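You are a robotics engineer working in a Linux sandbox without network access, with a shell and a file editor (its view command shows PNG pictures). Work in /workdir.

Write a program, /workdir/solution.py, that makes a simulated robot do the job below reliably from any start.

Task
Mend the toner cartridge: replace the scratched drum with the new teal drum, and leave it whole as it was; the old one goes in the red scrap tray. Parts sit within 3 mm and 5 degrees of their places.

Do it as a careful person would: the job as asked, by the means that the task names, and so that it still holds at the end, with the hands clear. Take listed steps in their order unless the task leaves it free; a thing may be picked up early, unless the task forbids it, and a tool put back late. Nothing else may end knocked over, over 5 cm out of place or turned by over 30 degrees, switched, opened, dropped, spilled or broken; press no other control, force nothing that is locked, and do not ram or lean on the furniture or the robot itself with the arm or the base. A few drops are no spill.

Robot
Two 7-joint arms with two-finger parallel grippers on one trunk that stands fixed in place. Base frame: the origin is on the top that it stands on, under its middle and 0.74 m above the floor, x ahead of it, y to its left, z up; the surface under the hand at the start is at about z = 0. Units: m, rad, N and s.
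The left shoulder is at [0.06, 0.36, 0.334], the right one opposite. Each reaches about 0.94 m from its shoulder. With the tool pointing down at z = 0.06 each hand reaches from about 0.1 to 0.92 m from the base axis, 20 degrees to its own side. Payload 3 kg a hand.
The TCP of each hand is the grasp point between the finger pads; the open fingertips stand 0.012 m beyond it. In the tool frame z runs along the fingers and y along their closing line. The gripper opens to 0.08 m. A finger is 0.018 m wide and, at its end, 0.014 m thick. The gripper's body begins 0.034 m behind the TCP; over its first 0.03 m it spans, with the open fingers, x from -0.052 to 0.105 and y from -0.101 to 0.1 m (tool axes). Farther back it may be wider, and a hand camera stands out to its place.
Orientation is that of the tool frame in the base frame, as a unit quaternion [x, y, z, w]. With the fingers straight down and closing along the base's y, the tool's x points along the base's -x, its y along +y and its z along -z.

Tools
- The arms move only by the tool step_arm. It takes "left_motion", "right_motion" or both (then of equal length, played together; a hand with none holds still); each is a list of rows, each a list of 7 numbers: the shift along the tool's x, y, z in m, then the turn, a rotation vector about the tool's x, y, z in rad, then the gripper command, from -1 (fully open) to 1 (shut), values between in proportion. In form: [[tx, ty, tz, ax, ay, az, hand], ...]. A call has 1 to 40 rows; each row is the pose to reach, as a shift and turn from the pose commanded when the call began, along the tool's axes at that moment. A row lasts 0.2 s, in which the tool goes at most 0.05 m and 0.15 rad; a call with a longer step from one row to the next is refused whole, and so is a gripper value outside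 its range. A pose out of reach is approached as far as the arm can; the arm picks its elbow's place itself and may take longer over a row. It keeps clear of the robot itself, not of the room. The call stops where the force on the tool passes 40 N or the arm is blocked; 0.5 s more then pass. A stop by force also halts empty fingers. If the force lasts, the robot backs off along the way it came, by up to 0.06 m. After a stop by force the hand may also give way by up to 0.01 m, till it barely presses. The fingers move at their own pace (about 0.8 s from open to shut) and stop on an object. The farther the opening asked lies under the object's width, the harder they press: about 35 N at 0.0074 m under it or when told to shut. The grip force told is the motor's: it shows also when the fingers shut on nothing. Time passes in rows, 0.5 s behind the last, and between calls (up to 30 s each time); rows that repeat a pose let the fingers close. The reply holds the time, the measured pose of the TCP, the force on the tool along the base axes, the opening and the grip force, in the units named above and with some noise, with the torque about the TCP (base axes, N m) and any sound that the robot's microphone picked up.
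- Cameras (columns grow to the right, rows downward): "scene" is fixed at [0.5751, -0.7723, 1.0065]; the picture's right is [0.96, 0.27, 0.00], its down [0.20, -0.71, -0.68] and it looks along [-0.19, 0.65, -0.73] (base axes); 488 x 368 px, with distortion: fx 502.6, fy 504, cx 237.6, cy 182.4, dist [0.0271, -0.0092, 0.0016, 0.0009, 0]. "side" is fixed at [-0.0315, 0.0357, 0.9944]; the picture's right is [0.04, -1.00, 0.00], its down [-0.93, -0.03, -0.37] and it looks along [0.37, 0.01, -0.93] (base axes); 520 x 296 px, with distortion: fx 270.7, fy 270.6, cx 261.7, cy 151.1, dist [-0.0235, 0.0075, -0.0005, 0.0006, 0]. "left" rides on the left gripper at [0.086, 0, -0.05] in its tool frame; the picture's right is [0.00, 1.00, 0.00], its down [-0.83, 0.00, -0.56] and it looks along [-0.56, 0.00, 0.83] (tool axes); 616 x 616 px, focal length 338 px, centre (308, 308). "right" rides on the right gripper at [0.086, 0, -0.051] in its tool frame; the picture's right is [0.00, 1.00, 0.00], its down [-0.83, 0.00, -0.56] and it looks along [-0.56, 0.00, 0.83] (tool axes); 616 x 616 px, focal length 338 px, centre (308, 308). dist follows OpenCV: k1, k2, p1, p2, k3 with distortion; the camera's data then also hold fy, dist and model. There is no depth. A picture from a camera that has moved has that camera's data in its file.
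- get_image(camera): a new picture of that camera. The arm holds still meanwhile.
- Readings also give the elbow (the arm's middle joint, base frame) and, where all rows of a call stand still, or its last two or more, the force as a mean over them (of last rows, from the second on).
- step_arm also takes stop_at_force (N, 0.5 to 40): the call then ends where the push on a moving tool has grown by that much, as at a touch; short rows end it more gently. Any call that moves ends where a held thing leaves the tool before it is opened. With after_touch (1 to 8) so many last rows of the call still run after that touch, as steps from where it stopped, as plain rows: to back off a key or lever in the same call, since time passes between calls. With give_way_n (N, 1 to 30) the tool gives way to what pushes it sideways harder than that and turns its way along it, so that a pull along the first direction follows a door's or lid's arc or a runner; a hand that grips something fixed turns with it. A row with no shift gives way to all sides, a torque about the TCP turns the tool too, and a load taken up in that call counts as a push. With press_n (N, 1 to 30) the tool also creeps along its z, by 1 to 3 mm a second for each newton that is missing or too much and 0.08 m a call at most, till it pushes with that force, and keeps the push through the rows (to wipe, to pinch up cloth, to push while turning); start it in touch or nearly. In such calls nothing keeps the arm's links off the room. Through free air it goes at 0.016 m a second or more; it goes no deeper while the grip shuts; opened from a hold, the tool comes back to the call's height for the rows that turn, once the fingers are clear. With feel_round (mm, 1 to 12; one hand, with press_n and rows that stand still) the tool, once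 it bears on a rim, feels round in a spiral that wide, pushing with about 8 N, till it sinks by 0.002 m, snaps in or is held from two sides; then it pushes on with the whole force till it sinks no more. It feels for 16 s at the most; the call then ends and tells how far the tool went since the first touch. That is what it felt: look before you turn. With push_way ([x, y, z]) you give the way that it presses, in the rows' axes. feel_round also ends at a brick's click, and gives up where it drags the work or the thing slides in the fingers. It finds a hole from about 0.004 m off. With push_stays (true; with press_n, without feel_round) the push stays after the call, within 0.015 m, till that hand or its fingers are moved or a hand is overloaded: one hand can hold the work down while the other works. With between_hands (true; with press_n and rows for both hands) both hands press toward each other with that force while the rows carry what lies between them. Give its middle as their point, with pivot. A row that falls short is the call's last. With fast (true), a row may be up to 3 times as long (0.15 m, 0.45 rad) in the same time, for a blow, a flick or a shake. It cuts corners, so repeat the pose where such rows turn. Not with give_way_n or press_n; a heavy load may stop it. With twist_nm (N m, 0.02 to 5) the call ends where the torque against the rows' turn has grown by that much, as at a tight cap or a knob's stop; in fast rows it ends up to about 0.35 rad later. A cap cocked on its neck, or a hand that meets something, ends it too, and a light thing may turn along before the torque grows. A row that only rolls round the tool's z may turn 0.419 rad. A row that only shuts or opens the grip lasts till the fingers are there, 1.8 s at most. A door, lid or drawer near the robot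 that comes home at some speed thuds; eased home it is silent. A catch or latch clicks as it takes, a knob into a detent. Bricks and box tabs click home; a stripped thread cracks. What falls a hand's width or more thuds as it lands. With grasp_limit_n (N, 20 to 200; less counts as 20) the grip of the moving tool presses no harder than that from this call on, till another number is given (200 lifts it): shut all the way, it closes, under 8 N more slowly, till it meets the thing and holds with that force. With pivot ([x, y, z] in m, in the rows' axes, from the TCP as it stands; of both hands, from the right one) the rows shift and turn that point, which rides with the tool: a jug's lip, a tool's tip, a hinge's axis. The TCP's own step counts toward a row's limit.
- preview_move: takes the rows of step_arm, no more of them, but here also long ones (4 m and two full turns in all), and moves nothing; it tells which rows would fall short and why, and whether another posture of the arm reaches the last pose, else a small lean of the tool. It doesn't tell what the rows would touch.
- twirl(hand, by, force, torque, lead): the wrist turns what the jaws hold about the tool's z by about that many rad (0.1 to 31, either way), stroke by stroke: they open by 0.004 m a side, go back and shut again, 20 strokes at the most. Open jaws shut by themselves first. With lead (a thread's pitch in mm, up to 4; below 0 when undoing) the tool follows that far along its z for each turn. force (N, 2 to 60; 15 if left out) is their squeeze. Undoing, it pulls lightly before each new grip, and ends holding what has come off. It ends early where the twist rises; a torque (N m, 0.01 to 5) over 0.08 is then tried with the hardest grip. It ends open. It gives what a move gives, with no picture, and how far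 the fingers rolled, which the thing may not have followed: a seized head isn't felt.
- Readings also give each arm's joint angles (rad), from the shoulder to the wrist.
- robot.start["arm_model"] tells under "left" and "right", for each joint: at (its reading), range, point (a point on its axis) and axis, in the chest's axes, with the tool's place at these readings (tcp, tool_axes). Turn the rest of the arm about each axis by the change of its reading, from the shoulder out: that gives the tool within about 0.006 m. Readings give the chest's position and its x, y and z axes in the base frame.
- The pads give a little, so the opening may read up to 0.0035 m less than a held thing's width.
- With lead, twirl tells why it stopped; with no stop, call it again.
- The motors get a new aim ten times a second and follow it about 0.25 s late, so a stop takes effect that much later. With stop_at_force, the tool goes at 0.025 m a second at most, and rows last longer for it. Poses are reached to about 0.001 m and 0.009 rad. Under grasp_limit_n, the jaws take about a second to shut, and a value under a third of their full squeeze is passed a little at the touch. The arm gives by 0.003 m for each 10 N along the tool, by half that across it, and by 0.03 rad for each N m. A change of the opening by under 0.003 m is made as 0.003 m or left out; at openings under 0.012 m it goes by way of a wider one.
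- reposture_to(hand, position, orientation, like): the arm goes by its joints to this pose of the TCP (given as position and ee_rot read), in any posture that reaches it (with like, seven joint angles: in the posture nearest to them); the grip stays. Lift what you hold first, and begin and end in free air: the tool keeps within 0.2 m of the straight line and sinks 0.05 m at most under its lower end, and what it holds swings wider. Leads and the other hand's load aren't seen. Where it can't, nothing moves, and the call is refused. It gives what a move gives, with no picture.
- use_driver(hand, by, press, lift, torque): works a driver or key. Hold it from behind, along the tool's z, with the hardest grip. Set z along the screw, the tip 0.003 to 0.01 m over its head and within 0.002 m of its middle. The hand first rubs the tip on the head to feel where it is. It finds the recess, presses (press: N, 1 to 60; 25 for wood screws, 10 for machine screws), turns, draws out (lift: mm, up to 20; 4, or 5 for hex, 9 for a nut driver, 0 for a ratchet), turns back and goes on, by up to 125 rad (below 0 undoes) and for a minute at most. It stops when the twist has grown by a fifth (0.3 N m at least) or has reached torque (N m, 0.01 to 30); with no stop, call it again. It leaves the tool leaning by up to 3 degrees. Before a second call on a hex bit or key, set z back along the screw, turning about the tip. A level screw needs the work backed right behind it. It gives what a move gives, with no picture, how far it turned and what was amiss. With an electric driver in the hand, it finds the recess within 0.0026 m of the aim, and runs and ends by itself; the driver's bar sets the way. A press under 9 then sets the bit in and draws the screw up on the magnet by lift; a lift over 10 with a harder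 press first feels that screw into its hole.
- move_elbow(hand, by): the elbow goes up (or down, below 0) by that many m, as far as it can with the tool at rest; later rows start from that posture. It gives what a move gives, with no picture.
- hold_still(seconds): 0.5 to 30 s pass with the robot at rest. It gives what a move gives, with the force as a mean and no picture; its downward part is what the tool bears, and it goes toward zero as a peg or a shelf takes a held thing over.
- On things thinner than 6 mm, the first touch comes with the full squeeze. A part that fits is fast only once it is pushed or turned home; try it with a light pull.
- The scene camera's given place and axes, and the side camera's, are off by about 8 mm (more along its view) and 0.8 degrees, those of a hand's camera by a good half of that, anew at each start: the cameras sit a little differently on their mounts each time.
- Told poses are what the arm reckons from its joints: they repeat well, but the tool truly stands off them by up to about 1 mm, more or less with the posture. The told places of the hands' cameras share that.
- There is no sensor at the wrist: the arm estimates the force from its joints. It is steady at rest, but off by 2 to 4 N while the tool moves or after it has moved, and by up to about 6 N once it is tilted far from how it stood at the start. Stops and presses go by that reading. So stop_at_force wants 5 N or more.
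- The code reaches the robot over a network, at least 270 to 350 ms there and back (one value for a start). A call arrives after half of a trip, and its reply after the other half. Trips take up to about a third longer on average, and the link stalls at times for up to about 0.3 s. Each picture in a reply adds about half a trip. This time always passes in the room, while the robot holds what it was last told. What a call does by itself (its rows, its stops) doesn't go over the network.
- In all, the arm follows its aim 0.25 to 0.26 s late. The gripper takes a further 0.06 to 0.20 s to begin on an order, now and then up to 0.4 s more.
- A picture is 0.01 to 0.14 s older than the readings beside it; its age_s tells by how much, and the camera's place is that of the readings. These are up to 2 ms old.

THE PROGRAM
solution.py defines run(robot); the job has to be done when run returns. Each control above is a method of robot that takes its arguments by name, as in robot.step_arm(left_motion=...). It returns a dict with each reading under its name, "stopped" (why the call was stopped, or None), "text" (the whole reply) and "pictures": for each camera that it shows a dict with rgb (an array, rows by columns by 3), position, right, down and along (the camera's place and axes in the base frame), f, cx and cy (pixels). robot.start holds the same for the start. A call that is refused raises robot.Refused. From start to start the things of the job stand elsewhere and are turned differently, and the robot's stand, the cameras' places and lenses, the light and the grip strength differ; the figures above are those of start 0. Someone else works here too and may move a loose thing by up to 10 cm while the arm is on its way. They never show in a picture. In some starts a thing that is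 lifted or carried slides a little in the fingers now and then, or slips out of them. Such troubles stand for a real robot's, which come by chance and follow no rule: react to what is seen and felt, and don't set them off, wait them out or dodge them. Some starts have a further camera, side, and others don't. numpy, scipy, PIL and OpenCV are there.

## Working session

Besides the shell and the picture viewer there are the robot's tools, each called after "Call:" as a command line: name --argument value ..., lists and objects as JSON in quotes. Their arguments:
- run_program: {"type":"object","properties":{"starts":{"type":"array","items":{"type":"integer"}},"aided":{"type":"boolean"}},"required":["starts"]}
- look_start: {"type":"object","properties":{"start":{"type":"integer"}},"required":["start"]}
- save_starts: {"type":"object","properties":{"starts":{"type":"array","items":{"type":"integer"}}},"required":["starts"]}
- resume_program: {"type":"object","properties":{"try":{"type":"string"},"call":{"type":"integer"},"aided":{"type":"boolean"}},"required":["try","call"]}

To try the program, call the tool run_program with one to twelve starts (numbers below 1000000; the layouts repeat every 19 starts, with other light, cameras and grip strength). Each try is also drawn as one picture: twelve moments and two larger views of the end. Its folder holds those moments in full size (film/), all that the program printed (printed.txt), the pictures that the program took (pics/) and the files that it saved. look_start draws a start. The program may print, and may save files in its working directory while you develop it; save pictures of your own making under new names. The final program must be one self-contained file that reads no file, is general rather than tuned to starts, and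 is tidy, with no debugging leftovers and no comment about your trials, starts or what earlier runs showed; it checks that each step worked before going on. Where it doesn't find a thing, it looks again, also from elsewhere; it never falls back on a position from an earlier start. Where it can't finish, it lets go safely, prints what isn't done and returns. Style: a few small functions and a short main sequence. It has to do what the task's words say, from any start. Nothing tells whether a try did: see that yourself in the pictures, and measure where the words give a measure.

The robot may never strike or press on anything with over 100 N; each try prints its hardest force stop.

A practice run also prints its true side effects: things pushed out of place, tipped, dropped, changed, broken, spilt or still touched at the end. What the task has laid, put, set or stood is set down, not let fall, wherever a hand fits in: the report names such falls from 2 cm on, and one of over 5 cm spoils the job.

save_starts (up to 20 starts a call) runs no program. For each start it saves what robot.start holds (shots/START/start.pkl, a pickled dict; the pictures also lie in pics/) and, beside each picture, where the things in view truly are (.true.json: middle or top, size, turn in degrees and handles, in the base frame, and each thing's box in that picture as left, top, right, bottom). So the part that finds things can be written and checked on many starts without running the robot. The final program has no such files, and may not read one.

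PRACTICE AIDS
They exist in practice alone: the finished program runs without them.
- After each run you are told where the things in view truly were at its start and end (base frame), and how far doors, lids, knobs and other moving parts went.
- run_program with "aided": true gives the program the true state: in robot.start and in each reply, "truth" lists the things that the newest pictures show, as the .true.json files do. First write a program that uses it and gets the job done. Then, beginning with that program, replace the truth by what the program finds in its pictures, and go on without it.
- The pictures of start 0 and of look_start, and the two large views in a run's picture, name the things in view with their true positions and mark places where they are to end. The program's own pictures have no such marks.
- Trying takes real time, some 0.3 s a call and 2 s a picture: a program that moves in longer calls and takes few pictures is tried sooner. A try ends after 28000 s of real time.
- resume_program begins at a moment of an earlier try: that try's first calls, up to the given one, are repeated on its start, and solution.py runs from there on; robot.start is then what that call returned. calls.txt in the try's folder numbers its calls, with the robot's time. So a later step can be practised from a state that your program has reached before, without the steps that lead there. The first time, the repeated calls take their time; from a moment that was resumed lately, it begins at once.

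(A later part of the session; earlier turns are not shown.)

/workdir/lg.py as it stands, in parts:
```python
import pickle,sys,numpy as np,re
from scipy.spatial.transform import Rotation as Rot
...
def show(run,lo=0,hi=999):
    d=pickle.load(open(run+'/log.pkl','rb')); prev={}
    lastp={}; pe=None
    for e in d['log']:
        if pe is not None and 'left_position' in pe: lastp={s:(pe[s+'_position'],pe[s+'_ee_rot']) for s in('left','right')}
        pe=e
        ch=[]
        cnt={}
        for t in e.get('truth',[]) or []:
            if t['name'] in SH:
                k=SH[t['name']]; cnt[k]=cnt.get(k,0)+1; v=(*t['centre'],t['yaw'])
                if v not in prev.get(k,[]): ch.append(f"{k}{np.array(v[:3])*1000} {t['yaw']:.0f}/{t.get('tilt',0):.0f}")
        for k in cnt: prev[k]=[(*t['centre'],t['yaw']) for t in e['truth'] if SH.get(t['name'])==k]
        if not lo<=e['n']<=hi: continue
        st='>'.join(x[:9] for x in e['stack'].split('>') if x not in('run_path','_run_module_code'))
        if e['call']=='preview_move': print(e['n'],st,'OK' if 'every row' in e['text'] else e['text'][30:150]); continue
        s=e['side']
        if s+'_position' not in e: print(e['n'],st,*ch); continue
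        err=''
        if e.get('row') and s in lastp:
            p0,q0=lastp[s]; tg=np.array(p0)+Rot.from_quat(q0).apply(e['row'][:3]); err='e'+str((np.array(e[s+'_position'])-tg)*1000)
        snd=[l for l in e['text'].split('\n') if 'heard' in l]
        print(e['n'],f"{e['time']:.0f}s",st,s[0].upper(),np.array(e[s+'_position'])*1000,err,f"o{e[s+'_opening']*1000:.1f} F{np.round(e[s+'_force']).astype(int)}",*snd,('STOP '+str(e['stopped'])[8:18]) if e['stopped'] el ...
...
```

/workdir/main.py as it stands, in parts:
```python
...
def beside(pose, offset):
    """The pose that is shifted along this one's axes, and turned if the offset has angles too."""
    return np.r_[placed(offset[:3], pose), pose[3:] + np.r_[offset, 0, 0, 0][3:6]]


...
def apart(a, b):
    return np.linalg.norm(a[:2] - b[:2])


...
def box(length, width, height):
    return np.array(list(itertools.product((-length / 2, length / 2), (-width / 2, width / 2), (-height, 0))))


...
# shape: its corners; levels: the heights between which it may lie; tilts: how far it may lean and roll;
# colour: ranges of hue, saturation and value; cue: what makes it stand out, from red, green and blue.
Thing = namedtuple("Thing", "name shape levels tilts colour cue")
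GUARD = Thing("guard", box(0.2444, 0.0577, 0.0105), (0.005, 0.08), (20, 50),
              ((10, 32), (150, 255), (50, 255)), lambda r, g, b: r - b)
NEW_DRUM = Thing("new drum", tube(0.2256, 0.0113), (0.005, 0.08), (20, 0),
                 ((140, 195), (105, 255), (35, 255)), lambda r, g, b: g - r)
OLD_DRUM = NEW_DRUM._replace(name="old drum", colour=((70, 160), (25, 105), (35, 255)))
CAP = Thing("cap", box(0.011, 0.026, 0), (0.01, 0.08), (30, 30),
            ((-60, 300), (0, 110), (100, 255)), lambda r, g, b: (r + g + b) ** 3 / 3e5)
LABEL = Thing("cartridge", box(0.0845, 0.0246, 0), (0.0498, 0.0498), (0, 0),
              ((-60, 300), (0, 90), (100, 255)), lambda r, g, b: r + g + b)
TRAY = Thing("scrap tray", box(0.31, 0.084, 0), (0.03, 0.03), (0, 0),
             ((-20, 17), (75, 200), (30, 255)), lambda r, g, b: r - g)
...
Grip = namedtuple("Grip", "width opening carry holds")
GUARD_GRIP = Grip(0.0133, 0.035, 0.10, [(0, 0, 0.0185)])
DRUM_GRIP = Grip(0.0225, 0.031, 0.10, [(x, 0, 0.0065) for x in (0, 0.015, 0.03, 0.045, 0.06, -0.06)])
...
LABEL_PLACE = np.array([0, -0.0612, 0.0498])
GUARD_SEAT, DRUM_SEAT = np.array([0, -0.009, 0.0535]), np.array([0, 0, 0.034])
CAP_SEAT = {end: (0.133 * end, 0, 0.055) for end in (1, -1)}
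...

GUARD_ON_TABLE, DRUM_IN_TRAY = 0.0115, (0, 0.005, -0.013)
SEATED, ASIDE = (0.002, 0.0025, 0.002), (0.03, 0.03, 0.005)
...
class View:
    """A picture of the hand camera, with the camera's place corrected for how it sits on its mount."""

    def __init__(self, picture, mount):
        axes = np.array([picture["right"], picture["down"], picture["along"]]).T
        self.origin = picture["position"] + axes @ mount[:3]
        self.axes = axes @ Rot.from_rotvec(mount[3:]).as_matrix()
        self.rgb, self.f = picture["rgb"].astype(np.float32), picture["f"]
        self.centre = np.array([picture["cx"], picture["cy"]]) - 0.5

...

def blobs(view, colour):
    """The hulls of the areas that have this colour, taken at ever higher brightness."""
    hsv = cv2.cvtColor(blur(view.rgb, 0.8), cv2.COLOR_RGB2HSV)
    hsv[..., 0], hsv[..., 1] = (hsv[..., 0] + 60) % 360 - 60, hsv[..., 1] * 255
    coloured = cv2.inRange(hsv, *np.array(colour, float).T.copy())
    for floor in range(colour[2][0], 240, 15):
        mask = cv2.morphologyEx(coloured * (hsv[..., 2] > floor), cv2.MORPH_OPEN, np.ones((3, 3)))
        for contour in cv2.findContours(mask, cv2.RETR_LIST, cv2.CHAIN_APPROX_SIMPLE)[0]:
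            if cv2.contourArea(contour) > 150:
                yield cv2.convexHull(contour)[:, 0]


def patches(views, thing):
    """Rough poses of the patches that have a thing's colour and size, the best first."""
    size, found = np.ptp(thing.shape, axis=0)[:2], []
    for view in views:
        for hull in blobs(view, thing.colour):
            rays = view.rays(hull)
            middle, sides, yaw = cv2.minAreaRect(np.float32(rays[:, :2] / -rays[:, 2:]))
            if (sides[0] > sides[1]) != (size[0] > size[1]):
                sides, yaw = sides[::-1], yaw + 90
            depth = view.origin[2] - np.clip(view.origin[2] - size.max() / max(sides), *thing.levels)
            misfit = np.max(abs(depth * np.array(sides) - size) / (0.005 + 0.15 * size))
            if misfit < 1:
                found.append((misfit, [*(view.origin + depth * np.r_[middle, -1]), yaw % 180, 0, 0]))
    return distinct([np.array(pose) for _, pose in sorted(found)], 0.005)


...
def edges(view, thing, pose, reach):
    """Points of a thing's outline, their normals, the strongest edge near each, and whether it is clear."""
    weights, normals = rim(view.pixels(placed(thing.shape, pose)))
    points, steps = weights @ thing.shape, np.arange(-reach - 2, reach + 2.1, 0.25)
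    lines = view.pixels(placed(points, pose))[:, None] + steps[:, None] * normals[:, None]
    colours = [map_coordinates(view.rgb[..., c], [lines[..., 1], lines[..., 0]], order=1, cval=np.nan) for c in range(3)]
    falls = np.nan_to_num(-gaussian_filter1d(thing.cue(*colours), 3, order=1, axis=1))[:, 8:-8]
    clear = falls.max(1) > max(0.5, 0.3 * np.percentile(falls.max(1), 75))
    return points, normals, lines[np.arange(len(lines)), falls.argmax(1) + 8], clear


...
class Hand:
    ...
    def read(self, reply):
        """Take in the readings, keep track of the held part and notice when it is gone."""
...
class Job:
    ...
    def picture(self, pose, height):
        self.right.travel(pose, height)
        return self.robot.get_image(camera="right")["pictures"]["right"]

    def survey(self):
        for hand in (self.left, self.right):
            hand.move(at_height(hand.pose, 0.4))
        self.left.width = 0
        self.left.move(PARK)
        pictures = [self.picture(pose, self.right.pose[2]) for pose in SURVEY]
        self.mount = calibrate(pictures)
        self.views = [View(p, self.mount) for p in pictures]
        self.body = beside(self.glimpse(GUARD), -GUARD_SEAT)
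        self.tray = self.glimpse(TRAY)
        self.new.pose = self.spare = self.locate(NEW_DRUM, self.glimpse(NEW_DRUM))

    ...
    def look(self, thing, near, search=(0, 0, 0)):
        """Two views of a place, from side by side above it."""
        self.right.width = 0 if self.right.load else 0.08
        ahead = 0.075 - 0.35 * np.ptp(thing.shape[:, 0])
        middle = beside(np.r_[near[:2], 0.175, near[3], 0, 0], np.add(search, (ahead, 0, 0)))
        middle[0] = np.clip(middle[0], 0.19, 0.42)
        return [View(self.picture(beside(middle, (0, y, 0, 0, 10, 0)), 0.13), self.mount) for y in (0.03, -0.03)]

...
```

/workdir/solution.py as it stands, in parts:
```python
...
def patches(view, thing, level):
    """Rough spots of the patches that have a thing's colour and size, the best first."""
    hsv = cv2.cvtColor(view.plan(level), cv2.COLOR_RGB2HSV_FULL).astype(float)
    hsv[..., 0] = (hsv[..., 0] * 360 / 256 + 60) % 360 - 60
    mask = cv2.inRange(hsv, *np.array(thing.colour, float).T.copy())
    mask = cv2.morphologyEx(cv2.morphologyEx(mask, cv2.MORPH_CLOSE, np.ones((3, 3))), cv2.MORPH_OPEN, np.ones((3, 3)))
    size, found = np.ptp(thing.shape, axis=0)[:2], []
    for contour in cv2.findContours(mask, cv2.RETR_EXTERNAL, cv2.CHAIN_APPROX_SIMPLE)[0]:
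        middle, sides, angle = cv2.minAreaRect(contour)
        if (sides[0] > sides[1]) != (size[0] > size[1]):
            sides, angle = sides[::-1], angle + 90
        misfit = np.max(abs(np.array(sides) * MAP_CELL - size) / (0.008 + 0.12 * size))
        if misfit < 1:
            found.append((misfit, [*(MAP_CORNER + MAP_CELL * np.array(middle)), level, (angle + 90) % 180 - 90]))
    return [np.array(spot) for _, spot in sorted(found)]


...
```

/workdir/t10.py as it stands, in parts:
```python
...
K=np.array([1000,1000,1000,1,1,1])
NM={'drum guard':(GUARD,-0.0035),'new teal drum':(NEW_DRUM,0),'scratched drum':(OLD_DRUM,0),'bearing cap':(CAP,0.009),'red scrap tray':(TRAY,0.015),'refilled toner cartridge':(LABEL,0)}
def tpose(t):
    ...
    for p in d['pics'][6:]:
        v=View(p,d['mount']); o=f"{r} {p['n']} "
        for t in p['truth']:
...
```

View /workdir/view/m.png

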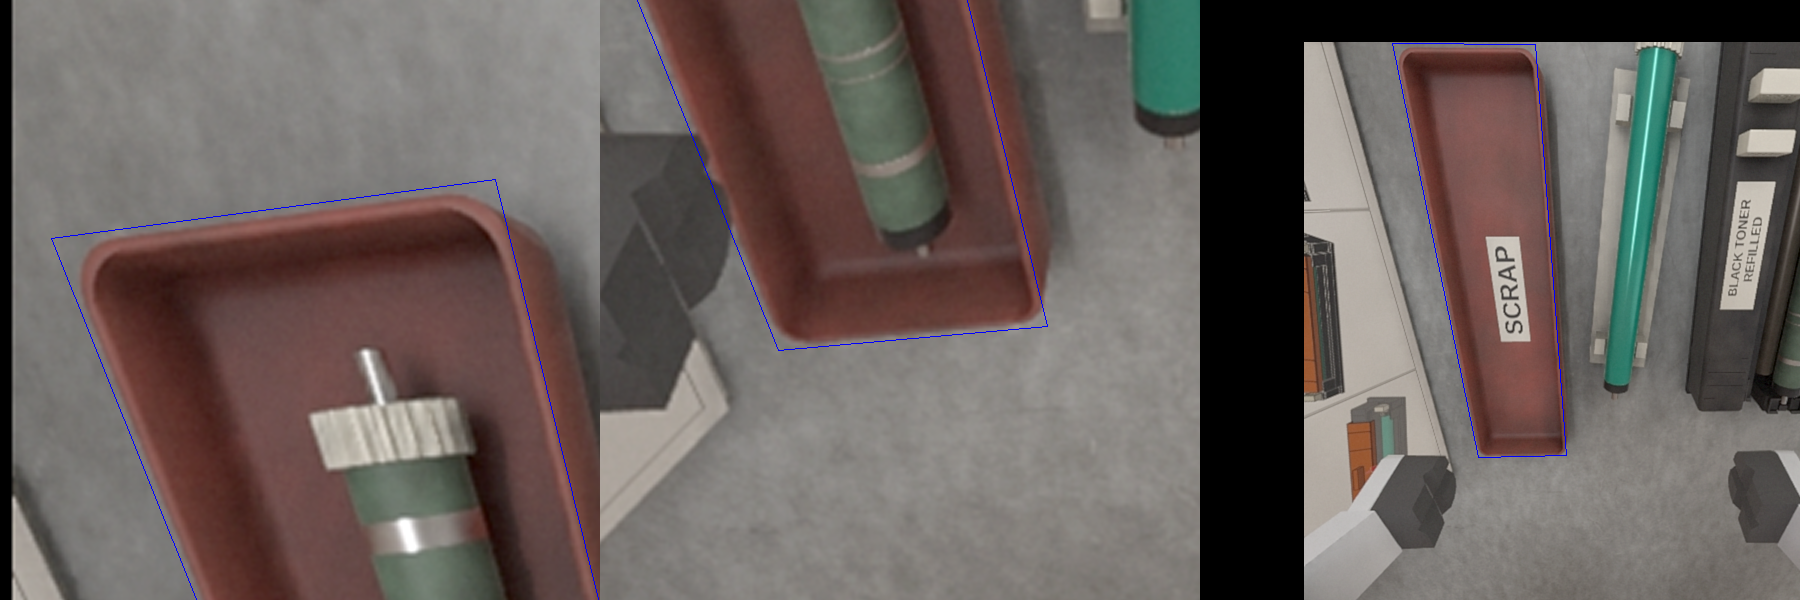

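```bash
cd /workdir && python3 - <<'E'
s=open('main.py').read()
def rep(a,b,c=1):
    global s
    assert s.count(a)>=1,a
    s=s.replace(a,b)
rep('''# colour: ranges of hue, saturation and value; cue: what makes it stand out, from red, green and blue.
Thing = namedtuple("Thing", "name shape levels tilts colour cue")''','''# colour: ranges of hue, saturation and value; cue: what makes it stand out, from red, green and blue;
# marks: how many pixels of another colour may cross it.
Thing = namedtuple("Thing", "name shape levels tilts colour cue marks", defaults=[1])''')
rep("lambda r, g, b: g - r)","lambda r, g, b: g - r, 15)")
rep("box(0.011, 0.026, 0)","box(0.0103, 0.0252, 0)")
rep("box(0.31, 0.084, 0)","box(0.305, 0.079, 0.03)")
rep("(0, 0, 0.0185)","(0, 0, 0.02)")
rep("[0, -0.009, 0.0535]","[0, -0.009, 0.052]")
rep("= 0.0115, (0, 0.005","= 0.01, (0, 0.005")
rep("max(0.5, 0.3 *","max(0.2, 0.3 *")
rep('''def blobs(view, colour):
    """The hulls of the areas that have this colour, taken at ever higher brightness."""''','''def blobs(view, thing):
    """The hulls of the areas that have a thing's colour, taken at ever higher brightness."""''')
rep('''np.array(colour, float).T.copy())
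    for floor in range(colour[2][0], 240, 15):
        mask = cv2.morphologyEx(coloured * (hsv[..., 2] > floor), cv2.MORPH_OPEN, np.ones((3, 3)))
''','''np.array(thing.colour, float).T.copy())
    for floor in range(thing.colour[2][0], 260, 15):
        mask = cv2.morphologyEx(coloured * (hsv[..., 2] > floor), cv2.MORPH_OPEN, np.ones((3, 3)))
        mask = cv2.morphologyEx(mask, cv2.MORPH_CLOSE, np.ones((thing.marks, thing.marks)))
''')
rep("blobs(view, thing.colour)","blobs(view, thing)")
rep("def __init__(self, picture, mount):","def __init__(self, picture, mount, gain=1):")
rep('''picture["rgb"].astype(np.float32), picture["f"]''','''np.float32(picture["rgb"] * gain), picture["f"]''')
rep('''        self.views = [View(p, self.mount) for p in pictures]''','''        self.gain = 120 / np.median([p["rgb"] for p in pictures], axis=(0, 1, 2))
        self.views = [View(p, self.mount, self.gain) for p in pictures]''')
rep("0.13), self.mount) for y","0.13), self.mount, self.gain) for y")
s=s.replace(", 255)), lambda",", 999)), lambda").replace("(35, 255)))","(35, 999)))")
rep("/ 180) \n","/ 180)\n")
open('main.py','w').write(s)
E
grep -n "999" main.py
cat > dev.py <<'E'


# ---- development wrapper
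import pickle as _pk, inspect as _in, traceback as _tb
_run = run
_FALLBACK = True
_DROP = None
_NM = {'guard': ('drum guard', -0.005), 'new drum': ('new teal drum', 0), 'old drum': ('scratched drum', 0), 'cap': ('bearing cap', 0.009), 'scrap tray': ('red scrap tray', 0.015), 'cartridge': ('refilled toner cartridge', 0)}
class _Spy:
    def __init__(s, r):
        s._r, s.start, s.log, s.n, s.pics, s.looks, s.truth = r, r.start, [], 0, [], [], None
    def __getattr__(s, name):
        def call(**k):
            st = '>'.join([f.function for f in _in.stack(0)[1:] if f.function not in ('run', '_run', '<module>', 'play', '<genexpr>', '<listcomp>', '<lambda>', 'insist', '_run_code', '_run_module_as_main', 'run_path', '_run_module_code', '_look')][::-1])
            if _DROP and name == 'step_arm': k = _DROP(s, st, k)
            rep = getattr(s._r, name)(**k); s.n += 1
            e = {a: b for a, b in rep.items() if a != 'pictures'}; e.update(n=s.n, call=name, stack=st, opts={a: b for a, b in k.items() if 'motion' not in a}, side='left' if 'left_motion' in k else 'right')
            e['row'] = k.get(e['side'] + '_motion', [None])[-1]; s.log.append(e)
            s.truth = rep.get('truth') or s.truth
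            if name == 'get_image':
                p = dict(rep['pictures'][k['camera']]); p['truth'] = rep.get('truth'); p['n'] = s.n; p['stack'] = st; s.pics.append(p)
            return rep
        return call
def run(robot):
    global find
    s = _Spy(robot); s.jobs = jobs = []
    init, find0 = Job.__init__, find
    def spy_init(self, r): jobs.append(self); init(self, r)
    def find(views, thing, near):
        pose = find0(views, thing, near); T = []
        for t in s.truth or []:
            if t['name'] == _NM[thing.name][0]:
                p = np.array([*t['centre'], t['yaw'], 0, 0.]); p[2] += _NM[thing.name][1]; p[3] += 180 * round((near[3] - p[3]) / 180)
                T.append((beside(p, (0, -0.0322, 0.0248)) if thing is LABEL else p, t.get('tilt', 0)))
        tp, tilt = min(T, key=lambda p: apart(p[0], near), default=(None, 0))
        s.looks.append(dict(thing=thing.name, near=near.copy(), pics=[p['n'] for p in s.pics[-len(views):]], pose=None if pose is None else pose.copy(), true=tp, tilt=tilt))
        if tp is not None and (pose is None or np.linalg.norm((pose - tp)[:3]) > 0.003):
            print('vision', s.n, thing.name, None if pose is None else np.round((pose - tp)[:4] * [1e3, 1e3, 1e3, 1], 1))
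            if _FALLBACK: return tp
        return pose
    Job.__init__ = spy_init
    try: _run(s)
    except Exception: print(_tb.format_exc()[-900:])
    j = jobs[0]
    _pk.dump(dict(log=s.log, pics=s.pics, looks=s.looks, mount=getattr(j, 'mount', None), gain=getattr(j, 'gain', None)), open('log.pkl', 'wb'))
E
sed -i "s/(GUARD,-0.0035)/(GUARD,-0.005)/; s/v=View(p,d\['mount'\])/v=View(p,d['mount'],120\/np.median([q['rgb'] for q in d['pics'][:6]],axis=(0,1,2)))/" t10.py
python3 t10.py 028_start10 028_start13 | grep -o "\(old\|scrap\)[^|]*"; cat main.py dev.py > solution.py
```

```text
78:              ((10, 32), (150, 255), (50, 999)), lambda r, g, b: r - b)
80:                 ((140, 195), (105, 255), (35, 999)), lambda r, g, b: g - r, 15)
81:OLD_DRUM = NEW_DRUM._replace(name="old drum", colour=((70, 160), (25, 105), (35, 999)))
83:            ((-60, 300), (0, 110), (100, 999)), lambda r, g, b: (r + g + b) ** 3 / 3e5)
85:              ((-60, 300), (0, 90), (100, 999)), lambda r, g, b: r + g + b)
87:             ((-20, 17), (75, 200), (30, 999)), lambda r, g, b: r - g)
old dru z34 0 none 
old dru z34 0 none 
old dru z34 3 0.57 [ 0.2  0.1 -1.  -0.1] 
old dru z34 3 0.65 [ 16.5   4.8 -17.1  -0.1] 
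scrap t z30 2 0.14 [-1.1 -1.6  0.   0.1] 
old dru z34 2 0.60 [ 1.5  0.1 -1.  -0.2] 
old dru z17 1 0.55 [ 1.6 -0.9 -2.   0.6] 
old dru z17 2 0.45 [  0.8 -16.1 -25.2   0.6] 
old dru z17 2 0.53 [ 1.5 -1.  -2.1  0.5] 
scrap t z30 1 0.62 [-1.3 -0.4  0.   0.4]
old dru z34 0 none 
old dru z34 2 0.66 [ 1.3  0.5 -0.8 -0.2] 
old dru z34 2 0.62 [ 1.3  1.1 -1.5 -0.2] 
scrap t z30 2 0.52 [-1.  -1.3  0.   0.1] 
old dru z34 2 0.72 [ 1.3  0.7 -1.2 -0.4] 
```

Call:
run_program --starts '[0,1,2,5,10,12]' --aided true

```text
start 0: the program ran to its end; ended at 418 s after 253 calls; force stops 1, the hardest at 40 N; side effects: none; picture: runs/032_start0/film.png
truly, at the start (base frame, m): new teal drum middle [0.338, 0.096, 0.026], turned -84.0 degrees; bearing cap middle [0.198, 0.173, 0.046], turned -90.0 degrees; bearing cap middle [0.198, -0.093, 0.046], turned -90.0 degrees; drum guard middle [0.207, 0.04, 0.057], turned -90.0 degrees; scratched drum middle [0.198, 0.04, 0.034], turned -90.0 degrees; tray top [0.438, 0.04, 0.004], turned -90.0 degrees; cartridge leaflet middle [0.611, 0.096, 0.133], turned -92.0 degrees; key chart middle [0.529, -0.41, 0.133], turned -90.0 degrees; red scrap tray middle [0.438, 0.04, 0.015], turned -90.0 degrees; drum cradle middle [0.338, 0.096, 0.012], turned -84.0 degrees; six key cap middle [0.334, -0.208, 0.014], turned -90.0 degrees; lock key cap middle [0.334, -0.25, 0.014], turned -90.0 degrees
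truly, at the end (base frame, m): new teal drum middle [0.216, 0.057, 0.043], turned -97.0 degrees; bearing cap middle [0.269, 0.141, 0.059], turned -90.0 degrees; bearing cap middle [0.277, -0.059, 0.059], turned -95.0 degrees; drum guard middle [0.105, 0.12, 0.015], turned -90.0 degrees; scratched drum middle [0.433, 0.039, 0.017], turned -90.0 degrees; tray top [0.438, 0.04, 0.004], turned -90.0 degrees; refilled toner cartridge middle [0.232, 0.043, 0.025], turned -91.0 degrees; drum cradle middle [0.338, 0.096, 0.012], turned -84.0 degrees; red scrap tray middle [0.438, 0.04, 0.015], turned -90.0 degrees; back key cap middle [0.25, -0.208, 0.014], turned -90.0 degrees; zero key cap middle [0.292, -0.2, 0.014], turned -90.0 degrees; six key cap middle [0.334, -0.208, 0.014], turned -90.0 degrees; eight key cap middle [0.25, -0.25, 0.014], turned -90.0 degrees; minus key cap middle [0.292, -0.25, 0.014], turned -90.0 degrees; key drying rack middle [0.296, -0.25, 0.007], turned -90.0 degrees; lock key cap middle [0.334, -0.25, 0.014], turned -90.0 degrees
vision 131 scrap tray None
vision 151 scrap tray None
Trying again: the new drum slipped out of the fingers
Trying again: the fingers missed the new drum
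Trying again: the fingers missed the new drum
Trying again: the right hand stopped in row 1 (right hand): the force on the tool passed its limit at 40 N (the readings are from after the stop); the commanded pose is now the measured one
Trying again: the fingers missed the new drum
Trying again: the fingers missed the new drum
Not done: a step keeps failing

start 1: the program ran to its end; ended at 120 s after 86 calls; force stops 0; side effects: tc guard is still touched; picture: runs/032_start1/film.png
truly, at the start (base frame, m): new teal drum middle [0.242, 0.133, 0.026], turned -96.0 degrees; bearing cap middle [0.098, 0.223, 0.046], turned -90.0 degrees; bearing cap middle [0.098, -0.043, 0.046], turned -90.0 degrees; drum guard middle [0.107, 0.09, 0.057], turned -90.0 degrees; scratched drum middle [0.098, 0.09, 0.034], turned -90.0 degrees; tray top [0.338, 0.09, 0.004], turned -90.0 degrees; cartridge leaflet middle [0.511, 0.126, 0.133], turned -87.0 degrees; red scrap tray middle [0.338, 0.09, 0.015], turned -90.0 degrees
truly, at the end (base frame, m): new teal drum middle [0.242, 0.133, 0.026], turned -96.0 degrees; bearing cap middle [0.099, 0.198, 0.046], turned -90.0 degrees; bearing cap middle [0.099, -0.068, 0.046], turned -90.0 degrees; drum guard middle [0.209, 0.252, 0.078], turned -90.0 degrees; scratched drum middle [0.099, 0.065, 0.034], turned -90.0 degrees; tray top [0.338, 0.09, 0.004], turned -90.0 degrees; drum cradle middle [0.242, 0.133, 0.012], turned -96.0 degrees; refilled toner cartridge middle [0.127, 0.066, 0.025], turned -90.0 degrees; red scrap tray middle [0.338, 0.09, 0.015], turned -90.0 degrees; cartridge leaflet middle [0.511, 0.126, 0.133], turned -87.0 degrees; zero key cap middle [0.192, -0.15, 0.014], turned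 -90.0 degrees; six key cap middle [0.234, -0.158, 0.014], turned -90.0 degrees; back key cap middle [0.15, -0.158, 0.014], turned -90.0 degrees
Trying again: the guard is out of reach
Trying again: the guard is out of reach
Trying again: the guard is out of reach
e "solution.py", line 490, in set_down
    hand.hover(raised(pose, 0.018), part.grip.carry)
    ~~~~~~~~~~^^^^^^^^^^^^^^^^^^^^^^^^^^^^^^^^^^^^^^
  File "solution.py", line 361, in hover
    self.move(pose, step=0.004)
    ~~~~~~~~~^^^^^^^^^^^^^^^^^^
  File "solution.py", line 349, in move
    return self.play(self.steps(way, step))
           ~~~~~~~~~^^^^^^^^^^^^^^^^^^^^^^^
  File "solution.py", line 334, in play
    self.read(self.robot.step_arm(**self.motion(poses[:40]), **options))
              ~~~~~~~~~~~~~~~~~~~^^^^^^^^^^^^^^^^^^^^^^^^^^^^^^^^^^^^^^
  File "solution.py", line 605, in call
    rep = getattr(s._r, name)(**k); s.n += 1
    return self._answer()
           ~~~~~~~~~~~~^^
Refused: row 1 steps farther than a row can; nothing moved

start 2: the program ran to its end; ended at 418 s after 280 calls; force stops 0; side effects: none; picture: runs/032_start2/film.png
truly, at the start (base frame, m): new teal drum middle [0.323, 0.107, 0.026], turned -90.0 degrees; bearing cap middle [0.198, 0.223, 0.046], turned -90.0 degrees; bearing cap middle [0.198, -0.043, 0.046], turned -90.0 degrees; drum guard middle [0.207, 0.09, 0.057], turned -90.0 degrees; scratched drum middle [0.198, 0.09, 0.034], turned -90.0 degrees; tray top [0.438, 0.09, 0.004], turned -90.0 degrees; cartridge leaflet middle [0.61, 0.09, 0.133], turned -90.0 degrees; red scrap tray middle [0.438, 0.09, 0.015], turned -90.0 degrees; key chart middle [0.529, -0.36, 0.133], turned -90.0 degrees; six key cap middle [0.334, -0.158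, 0.014], turned -90.0 degrees; lock key cap middle [0.334, -0.2, 0.014], turned -90.0 degrees; zero key cap middle [0.292, -0.15, 0.014], turned -90.0 degrees; drum cradle middle [0.323, 0.107, 0.012], turned -90.0 degrees; key drying rack middle [0.296, -0.2, 0.007], turned -90.0 degrees; back key cap middle [0.25, -0.158, 0.014], turned -90.0 degrees; eight key cap middle [0.25, -0.2, 0.014], turned -90.0 degrees
truly, at the end (base frame, m): new teal drum middle [0.2, 0.089, 0.034], turned -90.0 degrees; bearing cap middle [0.199, 0.223, 0.046], turned -90.0 degrees; bearing cap middle [0.2, -0.043, 0.046], turned -89.0 degrees; drum guard middle [0.111, 0.091, 0.015], turned -90.0 degrees; scratched drum middle [0.433, 0.09, 0.017], turned -90.0 degrees; tray top [0.438, 0.09, 0.004], turned -90.0 degrees; refilled toner cartridge middle [0.228, 0.09, 0.025], turned -90.0 degrees; drum cradle middle [0.323, 0.107, 0.012], turned -90.0 degrees; red scrap tray middle [0.438, 0.09, 0.015], turned -90.0 degrees; back key cap middle [0.25, -0.158, 0.014], turned -90.0 degrees; zero key cap middle [0.292, -0.15, 0.014], turned -90.0 degrees; six key cap middle [0.334, -0.158, 0.014], turned -90.0 degrees; eight key cap middle [0.25, -0.2, 0.014], turned -90.0 degrees; key drying rack middle [0.296, -0.2, 0.007], turned -90.0 degrees; cartridge leaflet middle [0.61, 0.09, 0.133], turned -90.0 degrees
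vision 130 scrap tray None
vision 150 scrap tray None
Trying again: the guard is out of reach
Trying again: the guard is out of reach
Trying again: the guard is out of reach
Trying again: the guard is out of reach
Trying again: the guard is out of reach
Trying again: the guard is out of reach
Not done: a step keeps failing

start 5: the program ran to its end; ended at 460 s after 298 calls; force stops 1, the hardest at 40 N; side effects: none; picture: runs/032_start5/film.png
truly, at the start (base frame, m): new teal drum middle [0.277, 0.048, 0.026], turned -90.0 degrees; bearing cap middle [0.148, 0.223, 0.046], turned -90.0 degrees; bearing cap middle [0.148, -0.043, 0.046], turned -90.0 degrees; drum guard middle [0.157, 0.09, 0.057], turned -90.0 degrees; scratched drum middle [0.148, 0.09, 0.034], turned -90.0 degrees; tray top [0.388, 0.09, 0.004], turned -90.0 degrees; cartridge leaflet middle [0.555, 0.131, 0.133], turned -87.0 degrees; red scrap tray middle [0.388, 0.09, 0.015], turned -90.0 degrees; drum cradle middle [0.277, 0.048, 0.012], turned -90.0 degrees; six key cap middle [0.284, -0.158, 0.014], turned -90.0 degrees; lock key cap middle [0.284, -0.2, 0.014], turned -90.0 degrees; zero key cap middle [0.242, -0.15, 0.014], turned -90.0 degrees; refilled toner cartridge middle [0.177, 0.09, 0.025], turned -90.0 degrees; point key cap middle [0.284, -0.242, 0.014], turned -90.0 degrees; minus key cap middle [0.242, -0.2, 0.014], turned -90.0 degrees; key drying rack middle [0.246, -0.2, 0.007], turned -90.0 degrees
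truly, at the end (base frame, m): new teal drum middle [0.151, 0.09, 0.034], turned -90.0 degrees; bearing cap middle [0.15, 0.224, 0.046], turned -90.0 degrees; bearing cap middle [0.152, -0.042, 0.046], turned -90.0 degrees; drum guard middle [0.28, 0.35, 0.015], turned -90.0 degrees; scratched drum middle [0.386, 0.087, 0.017], turned -90.0 degrees; tray top [0.388, 0.09, 0.004], turned -90.0 degrees; refilled toner cartridge middle [0.18, 0.091, 0.025], turned -90.0 degrees; drum cradle middle [0.277, 0.048, 0.012], turned -90.0 degrees; red scrap tray middle [0.388, 0.09, 0.015], turned -90.0 degrees; cartridge leaflet middle [0.555, 0.131, 0.133], turned -87.0 degrees; zero key cap middle [0.242, -0.15, 0.014], turned -90.0 degrees; six key cap middle [0.284, -0.158, 0.014], turned -90.0 degrees; back key cap middle [0.2, -0.158, 0.014], turned -90.0 degrees; minus key cap middle [0.242, -0.2, 0.014], turned -90.0 degrees; lock key cap middle [0.284, -0.2, 0.014], turned -90.0 degrees; eight key cap middle [0.2, -0.2, 0.014], turned -90.0 degrees
Trying again: the right hand stopped in row 3 (left hand): the force on the tool passed its limit at 40 N (the readings are from after the stop); the commanded pose is now the measured one
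vision 166 old drum [-0.1  2.4  3.8 -0.2]
vision 252 guard [ 1.7  7.5 -4.   0.3]
Trying again: the guard is out of reach
vision 261 guard [ 0.6  3.9  0.7 -0.1]
Trying again: the guard is out of reach
vision 270 guard [ 1.6  7.  -3.8  0.2]
Trying again: the guard is out of reach
vision 279 guard [ 0.3  3.7  1.  -0.2]
Trying again: the guard is out of reach
vision 288 guard [ 0.3  4.   0.8 -0.1]
Trying again: the guard is out of reach
vision 297 guard [ 0.4  3.6  0.9 -0.1]
Trying again: the guard is out of reach
Not done: a step keeps failing

start 10: the program ran to its end; ended at 555 s after 340 calls; force stops 0; side effects: none; picture: runs/032_start10/film.png
truly, at the start (base frame, m): new teal drum middle [0.335, 0.1, 0.026], turned -96.0 degrees; bearing cap middle [0.198, 0.273, 0.046], turned -90.0 degrees; bearing cap middle [0.198, 0.007, 0.046], turned -90.0 degrees; drum guard middle [0.207, 0.14, 0.057], turned -90.0 degrees; scratched drum middle [0.198, 0.14, 0.034], turned -90.0 degrees; tray top [0.438, 0.14, 0.004], turned -90.0 degrees; cartridge leaflet middle [0.624, 0.143, 0.133], turned -89.0 degrees; red scrap tray middle [0.438, 0.14, 0.015], turned -90.0 degrees; key chart middle [0.529, -0.31, 0.133], turned -90.0 degrees; six key cap middle [0.334, -0.108, 0.014], turned -90.0 degrees; lock key cap middle [0.334, -0.15, 0.014], turned -90.0 degrees; drum cradle middle [0.335, 0.1, 0.012], turned -96.0 degrees; zero key cap middle [0.292, -0.1, 0.014], turned -90.0 degrees; point key cap middle [0.334, -0.192, 0.014], turned -90.0 degrees; minus key cap middle [0.292, -0.15, 0.014], turned -90.0 degrees; key drying rack middle [0.296, -0.15, 0.007], turned -90.0 degrees
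truly, at the end (base frame, m): new teal drum middle [0.2, 0.143, 0.034], turned -90.0 degrees; bearing cap middle [0.2, 0.276, 0.046], turned -90.0 degrees; bearing cap middle [0.2, 0.01, 0.046], turned -90.0 degrees; drum guard middle [0.209, 0.143, 0.057], turned -90.0 degrees; scratched drum middle [0.433, 0.14, 0.017], turned -90.0 degrees; tray top [0.438, 0.14, 0.004], turned -90.0 degrees; refilled toner cartridge middle [0.228, 0.143, 0.025], turned -90.0 degrees; drum cradle middle [0.335, 0.1, 0.012], turned -96.0 degrees; zero key cap middle [0.292, -0.1, 0.014], turned -90.0 degrees; red scrap tray middle [0.438, 0.14, 0.015], turned -90.0 degrees; back key cap middle [0.25, -0.108, 0.014], turned -90.0 degrees; six key cap middle [0.334, -0.108, 0.014], turned -90.0 degrees; minus key cap middle [0.292, -0.15, 0.014], turned -90.0 degrees; eight key cap middle [0.25, -0.15, 0.014], turned -90.0 degrees; lock key cap middle [0.334, -0.15, 0.014], turned -90.0 degrees; key drying rack middle [0.296, -0.15, 0.007], turned -90.0 degrees
vision 155 scrap tray None
vision 175 scrap tray None
vision 183 old drum None
Trying again: the guard does not go into its seat

start 12: the program ran to its end; ended at 549 s after 314 calls; force stops 0; side effects: none; picture: runs/032_start12/film.png
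truly, at the start (base frame, m): new teal drum middle [0.279, -0.025, 0.026], turned -94.0 degrees; bearing cap middle [0.148, 0.173, 0.046], turned -90.0 degrees; bearing cap middle [0.148, -0.093, 0.046], turned -90.0 degrees; drum guard middle [0.157, 0.04, 0.057], turned -90.0 degrees; scratched drum middle [0.148, 0.04, 0.034], turned -90.0 degrees; tray top [0.388, 0.04, 0.004], turned -90.0 degrees; cartridge leaflet middle [0.556, 0.139, 0.133], turned -87.0 degrees; key chart middle [0.479, -0.41, 0.133], turned -90.0 degrees; six key cap middle [0.284, -0.208, 0.014], turned -90.0 degrees; lock key cap middle [0.284, -0.25, 0.014], turned -90.0 degrees; point key cap middle [0.284, -0.292, 0.014], turned -90.0 degrees; zero key cap middle [0.242, -0.2, 0.014], turned -90.0 degrees; minus key cap middle [0.242, -0.25, 0.014], turned -90.0 degrees; red scrap tray middle [0.388, 0.04, 0.015], turned -90.0 degrees; key drying rack middle [0.246, -0.25, 0.007], turned -90.0 degrees; drum cradle middle [0.279, -0.025, 0.012], turned -94.0 degrees
truly, at the end (base frame, m): new teal drum middle [0.152, 0.042, 0.034], turned -90.0 degrees; bearing cap middle [0.153, 0.174, 0.046], turned -90.0 degrees; bearing cap middle [0.151, -0.092, 0.046], turned -90.0 degrees; drum guard middle [0.265, 0.26, 0.015], turned 0.0 degrees; scratched drum middle [0.382, 0.04, 0.017], turned -90.0 degrees; tray top [0.388, 0.04, 0.004], turned -90.0 degrees; refilled toner cartridge middle [0.18, 0.041, 0.025], turned -90.0 degrees; red scrap tray middle [0.388, 0.04, 0.015], turned -90.0 degrees; cartridge leaflet middle [0.556, 0.139, 0.133], turned -87.0 degrees; drum cradle middle [0.279, -0.025, 0.012], turned -94.0 degrees
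vision 130 scrap tray None
Trying again: the fingers missed the old drum
vision 146 scrap tray None
Trying again: the fingers missed the old drum
vision 162 scrap tray None
vision 182 scrap tray None
Trying again: the guard is out of reach
Trying again: the guard is out of reach
Trying again: the guard is out of reach
Trying again: the guard is out of reach
Trying again: the guard is out of reach
Trying again: the guard is out of reach
Not done: a step keeps failing
```

```bash
cd /workdir && sed -i "s/if not lo<=e\['n'\]<=hi: continue/if not lo<=e['n']<=hi or ('look' in e['stack'] and not ch and not e.get('stopped') and not os.environ.get('A')): continue/; s/^import pickle,sys/import os,pickle,sys/; s/x\[:9\]/x[:7]/" lg.py && python3 lg.py runs/032_start0 160 253 | cut -c1-230
```

```text
168 bring>grasp>reaches OK
169 bring>grasp>reaches OK
170 291s bring>grasp>hover>travel>move R [337.7  97.1  65.5] e[-0.5  0.5  0.5] o31.3 F[-1  0  1] 
171 293s bring>grasp>hover>move R [338.4  96.4  55.4] e[ 0.2 -0.2  0.4] o31.3 F[0 1 2] 
172 296s bring>grasp>lower R [338.3  96.8  32.6] e[ 0.1  0.2 -0.4] o31.3 F[0 2 1] 
173 297s bring>grasp>jaws R [338.1  96.7  32.3] e[-0.2 -0.1 -0.3] o23.0 F[0 2 2] 
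174 300s bring>move R [338.5  96.7  57.8] e[0.4 0.  0.5] o23.0 F[-1  1 -3]  N[339.  96.  52.] -84/0
175 302s bring>push_ho>set_dow>hover>travel>move R [198.7  41.5  79.8] e[-0.2  0.7 12. ] o0.0 F[-1  1  1] STOP in row 7 ( N[211.  53.  43.] -96/173 C[264. 140.  59.] -90/0 C[273. -61.  59.] -94/0
184 bring>grasp>reaches OK
185 bring>grasp>reaches OK
186 316s bring>grasp>hover>travel>move R [209.   54.2  82.3] e[-1.7  0.5  0.4] o31.5 F[-1  0  2] 
187 317s bring>grasp>hover>move R [211.6  53.4  71.5] e[ 0.9 -0.3 -0.4] o31.5 F[-1  2  2] 
188 320s bring>grasp>lower R [210.   54.1  62.2] e[-0.7  0.4 12.3] o31.3 F[-2  0  2] STOP in row 8 ( N[211.  53.  42.] -96/173
189 322s bring>grasp>jaws R [210.8  54.8  66.4] e[0.8 0.7 4.2] o0.0 F[ 0  0 11]  N[211.  55.  43.] -96/173 C[272. -60.  59.] -94/0 B[227.  41.  25.] -90/0
190 324s bring>grasp>release>jaws R [211.   54.9  66.9] e[0.2 0.1 0.5] o31.1 F[-1  1 -1] 
191 326s bring>grasp>release>move R [210.2  53.9 101.8] e[-0.8 -1.  -5.1] o31.1 F[0 1 0] 
200 bring>grasp>reaches OK
201 bring>grasp>reaches OK
202 339s bring>grasp>hover>travel>move R [210.6  56.   82.8] e[0.  1.  0.6] o31.3 F[-1  2  1] 
203 341s bring>grasp>hover>move R [210.5  54.7  71.7] e[-0.1 -0.3 -0.5] o31.3 F[0 1 2] 
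204 343s bring>grasp>lower R [210.8  55.1  62.5] e[ 0.2  0.1 12.3] o31.3 F[0 1 2] STOP in row 7 (
205 345s bring>grasp>jaws R [211.8  55.9  66.6] e[1.  0.8 4.1] o0.0 F[ 0  2 11]  N[212.  55.  43.] -96/176 C[265. 140.  59.] -90/0 C[274. -60.  59.] -94/0 B[228.  42.  25.] -90/0
206 348s bring>grasp>release>jaws R [211.8  55.8  67. ] e[ 0.  -0.1  0.4] o31.1 F[-1  2 -1] 
207 350s bring>grasp>release>move R [210.5  55.  101.7] e[-1.3 -0.8 -5.3] o31.1 F[-2  0 -1] 
216 bring>grasp>reaches OK
217 bring>grasp>reaches OK
218 363s bring>grasp>hover>travel>move R [211.   56.8  82.2] e[-1.  1. -0.] o30.8 F[-1  1  1] 
219 365s bring>grasp>hover>move R [212.   54.7  72.2] e[ 0.  -1.1 -0. ] o30.8 F[-2  2  2] 
220 367s bring>grasp>lower R [212.8  55.8  62.4] e[ 0.8  0.  12.2] o30.8 F[-2  0  3] STOP in row 7 ( N[212.  55.  42.] -96/176
221 369s bring>grasp>jaws R [212.9  57.6  66.8] e[0.1 1.8 4.4] o0.0 F[-2  0  4] STOP in row 1 ( N[214.  56.  43.] -97/174 C[267. 141.  59.] -90/0 C[275. -60.  59.] -95/0 B[230.  42.  25.] -91/0
230 bring>grasp>reaches OK
231 bring>grasp>reaches OK
232 383s bring>grasp>hover>travel>move R [213.4  57.   82.6] e[-0.5  0.4  0.3] o31.5 F[0 1 1] 
233 384s bring>grasp>hover>move R [212.5  57.1  71.5] e[-1.4  0.5 -0.8] o31.5 F[-1  1  2] 
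234 387s bring>grasp>lower R [215.1  55.9  62.7] e[ 1.2 -0.7 12.4] o31.5 F[-2  0  3] STOP in row 8 ( N[214.  56.  42.] -97/174
235 389s bring>grasp>jaws R [215.6  57.   66.4] e[0.5 1.1 3.7] o0.0 F[-1 -1 10]  N[216.  57.  43.] -97/176 C[269. 141.  59.] -90/0 C[277. -59.  59.] -95/0 B[232.  42.  25.] -91/0
236 392s bring>grasp>release>jaws R [215.6  57.1  66.9] e[0.  0.1 0.5] o31.1 F[-2  0  0] 
237 393s bring>grasp>release>move R [215.1  55.9 102. ] e[-0.5 -1.2 -4.9] o31.1 F[-1  2 -1] 
246 bring>grasp>reaches OK
247 bring>grasp>reaches OK
248 407s bring>grasp>hover>travel>move R [215.8  58.1  83.3] e[-0.   0.7  0.8] o30.8 F[-1  1  1] 
249 409s bring>grasp>hover>move R [216.   57.3  71.9] e[ 0.2 -0.1 -0.6] o30.8 F[-2  0  2] 
250 411s bring>grasp>lower R [216.1  57.4  62.5] e[ 0.3 -0.  12. ] o30.8 F[-1  0  3] STOP in row 7 (
251 413s bring>grasp>jaws R [216.4  58.7  66.6] e[0.3 1.3 4.1] o0.0 F[-1  1 12]  B[232.  43.  25.] -91/0
252 416s bring>grasp>release>jaws R [216.2  58.7  66.9] e[-0.2  0.   0.3] o31.1 F[-1  1  0] 
253 418s bring>grasp>release>move R [216.6  56.9 102.1] e[ 0.4 -1.8 -4.8] o31.1 F[-1  1 -1] 
```

```bash
cd /workdir && python3 lg.py runs/032_start1 20 90 | cut -c1-230; python3 lg.py runs/032_start2 235 250 | cut -c1-230; python3 lg.py runs/032_start2 24 30 | cut -c1-230
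```

```text
24 make_ro>reaches OK
25 make_ro>reaches ow 4, 5, 6, 7 (row 4: the arm would meet the other arm; short by 0.004 m and 0.0 rad; no clear posture reaches the last 
26 make_ro>reaches ow 5, 6, 7 (row 5: the arm would meet the other arm; short by 0.021 m and 0.035 rad; no clear posture reaches the last p
27 make_ro>reaches ow 6, 7 (row 6: the arm would meet the robot's body; short by 0.012 m and 0.0 rad; no clear posture reaches the last pos
28 make_ro>reaches ow 9 (row 9: joint 4 at its end (1 is at the shoulder); short by 0.008 m and 0.0 rad; another posture of the arm reaches
29 make_ro>reaches OK
30 make_ro>reaches ow 4, 5, 6 (row 4: the arm would meet the other arm; short by 0.017 m and 0.017 rad; no clear posture reaches the last p
31 make_ro>reaches OK
36 make_ro>slide>grasp>reaches OK
37 make_ro>slide>grasp>reaches OK
38 51s make_ro>slide>grasp>hover>travel>move R [106.3  90.  103.6] e[-0.6  0.3 -0.4] o35.5 F[1 0 0] 
39 53s make_ro>slide>grasp>hover>move R [107.4  89.5  93.8] e[ 0.5 -0.2 -0.2] o35.5 F[ 1  0 -1] 
40 55s make_ro>slide>grasp>lower R [106.7  89.5  71.9] e[-0.2 -0.2 -0.1] o35.5 F[1 0 0] 
41 57s make_ro>slide>grasp>jaws R [106.7  89.4  72.1] e[ 0.  -0.1  0.2] o13.3 F[1 0 0]  B[126.  90.  25.] -90/0
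42 60s make_ro>slide>move R [106.9  64.9  71.9] e[-0.   0.4 -0.2] o13.3 F[-1  1  0]  C[ 98. 199.  46.] -90/0 C[ 99. -67.  46.] -90/0 G[107.  66.  57.] -90/0 O[99. 66. 34.] -90/15 B[127.  66.  25.] -90/0
43 62s make_ro>slide>release>jaws R [106.9  64.8  71.8] e[ 0.  -0.1 -0.1] o35.2 F[ 0 -1  0]  C[ 98. 198.  46.] -90/0 C[ 98. -68.  46.] -90/0 G[107.  65.  57.] -90/0 O[99. 65. 34.] -90/15
44 63s make_ro>slide>release>move R [106.8  64.4 112. ] e[-0.1 -0.4  0.2] o35.2 F[ 0 -1 -1] 
49 make_ro>reaches ow 5, 6, 7, 8, 9, 10, 11 (row 5: the arm would meet the other arm; short by 0.026 m and 0.017 rad; no clear posture reac
50 make_ro>reaches OK
55 bring>grasp>reaches OK
56 bring>grasp>reaches ow 11 (row 11: the arm is stretched; short by 0.011 m and 0.0 rad; no clear posture reaches the last pose from here; it 
61 bring>grasp>reaches OK
62 bring>grasp>reaches ow 11 (row 11: the arm is stretched; short by 0.01 m and 0.0 rad; no clear posture reaches the last pose from here; it d
67 bring>grasp>reaches OK
68 bring>grasp>reaches ow 11 (row 11: the arm is stretched; short by 0.011 m and 0.0 rad; no clear posture reaches the last pose from here; it 
73 bring>grasp>reaches OK
74 bring>grasp>reaches OK
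75 93s bring>grasp>hover>travel>move R [106.2  64.9 103.9] e[-0.8 -0.3 -0.1] o35.7 F[ 2  0 -1] 
76 95s bring>grasp>hover>move R [106.7  65.8  93.7] e[-0.3  0.6 -0.3] o35.7 F[ 2 -2  0] 
77 98s bring>grasp>lower R [107.6  65.2  72.3] e[ 0.6 -0.   0.3] o35.7 F[1 0 1] 
78 100s bring>grasp>jaws R [107.6  65.1  72.3] e[ 0.  -0.1  0. ] o13.3 F[2 0 1]  C[ 99. 199.  46.] -90/0 C[ 99. -67.  46.] -90/0 G[108.  66.  57.] -90/0 O[99. 66. 34.] -90/15
79 104s bring>pull_of>move L [164.3 180.4  80.4] e[ 0.2  3.  -1.3] o0.0 F[3 0 1]  C[ 99. 198.  46.] -90/0 C[ 99. -68.  46.] -90/0 G[108.  65.  57.] -90/0 O[99. 65. 34.] -90/15
80 108s bring>pull_of>lower L [164.3 176.8  67.1] e[-0.  -0.5 11.2] o0.0 F[3 0 3] STOP in row 13  B[127.  65.  25.] -90/0
81 110s bring>pull_of L [164.4 176.9  66.6] e[ 0.1  0.1 -0.5] o0.0 F[-2  1 28] 
82 112s bring>pull_of>move R [107.9  65.2  86.6] e[0.3 0.2 0.4] o12.9 F[1 0 0] heard: pop  G[108.  66.  65.] -90/0 B[127.  66.  25.] -90/0
83 117s bring>pull_of>move L [497.1 399.  447.9] e[-3.5 -0.7 -1.9] o0.0 F[-1  0  0] 
84 119s bring>set_dow>hover>travel>move R [209.4 251.9  99.9] e[ -85.6 -158.    41.6] o12.9 F[ 0 -1 -1]  G[210. 252.  78.] -90/0
85 120s bring>set_dow>hover>move R [209.2 252.  100.1] e[ -73.1 -134.4   44.1] o12.9 F[ 0 -1 -1]  G[209. 252.  78.] -90/0
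235 bring>grasp>reaches ow 4, 5, 6, 7 (row 4: the arm would meet the robot's body; short by 0.021 m and 0.035 rad; another posture of the arm re
244 bring>grasp>reaches ow 4, 5, 6, 7 (row 4: the arm would meet the robot's body; short by 0.02 m and 0.035 rad; another posture of the arm rea
24 make_ro>reaches OK
25 make_ro>reaches OK
26 make_ro>reaches OK
```

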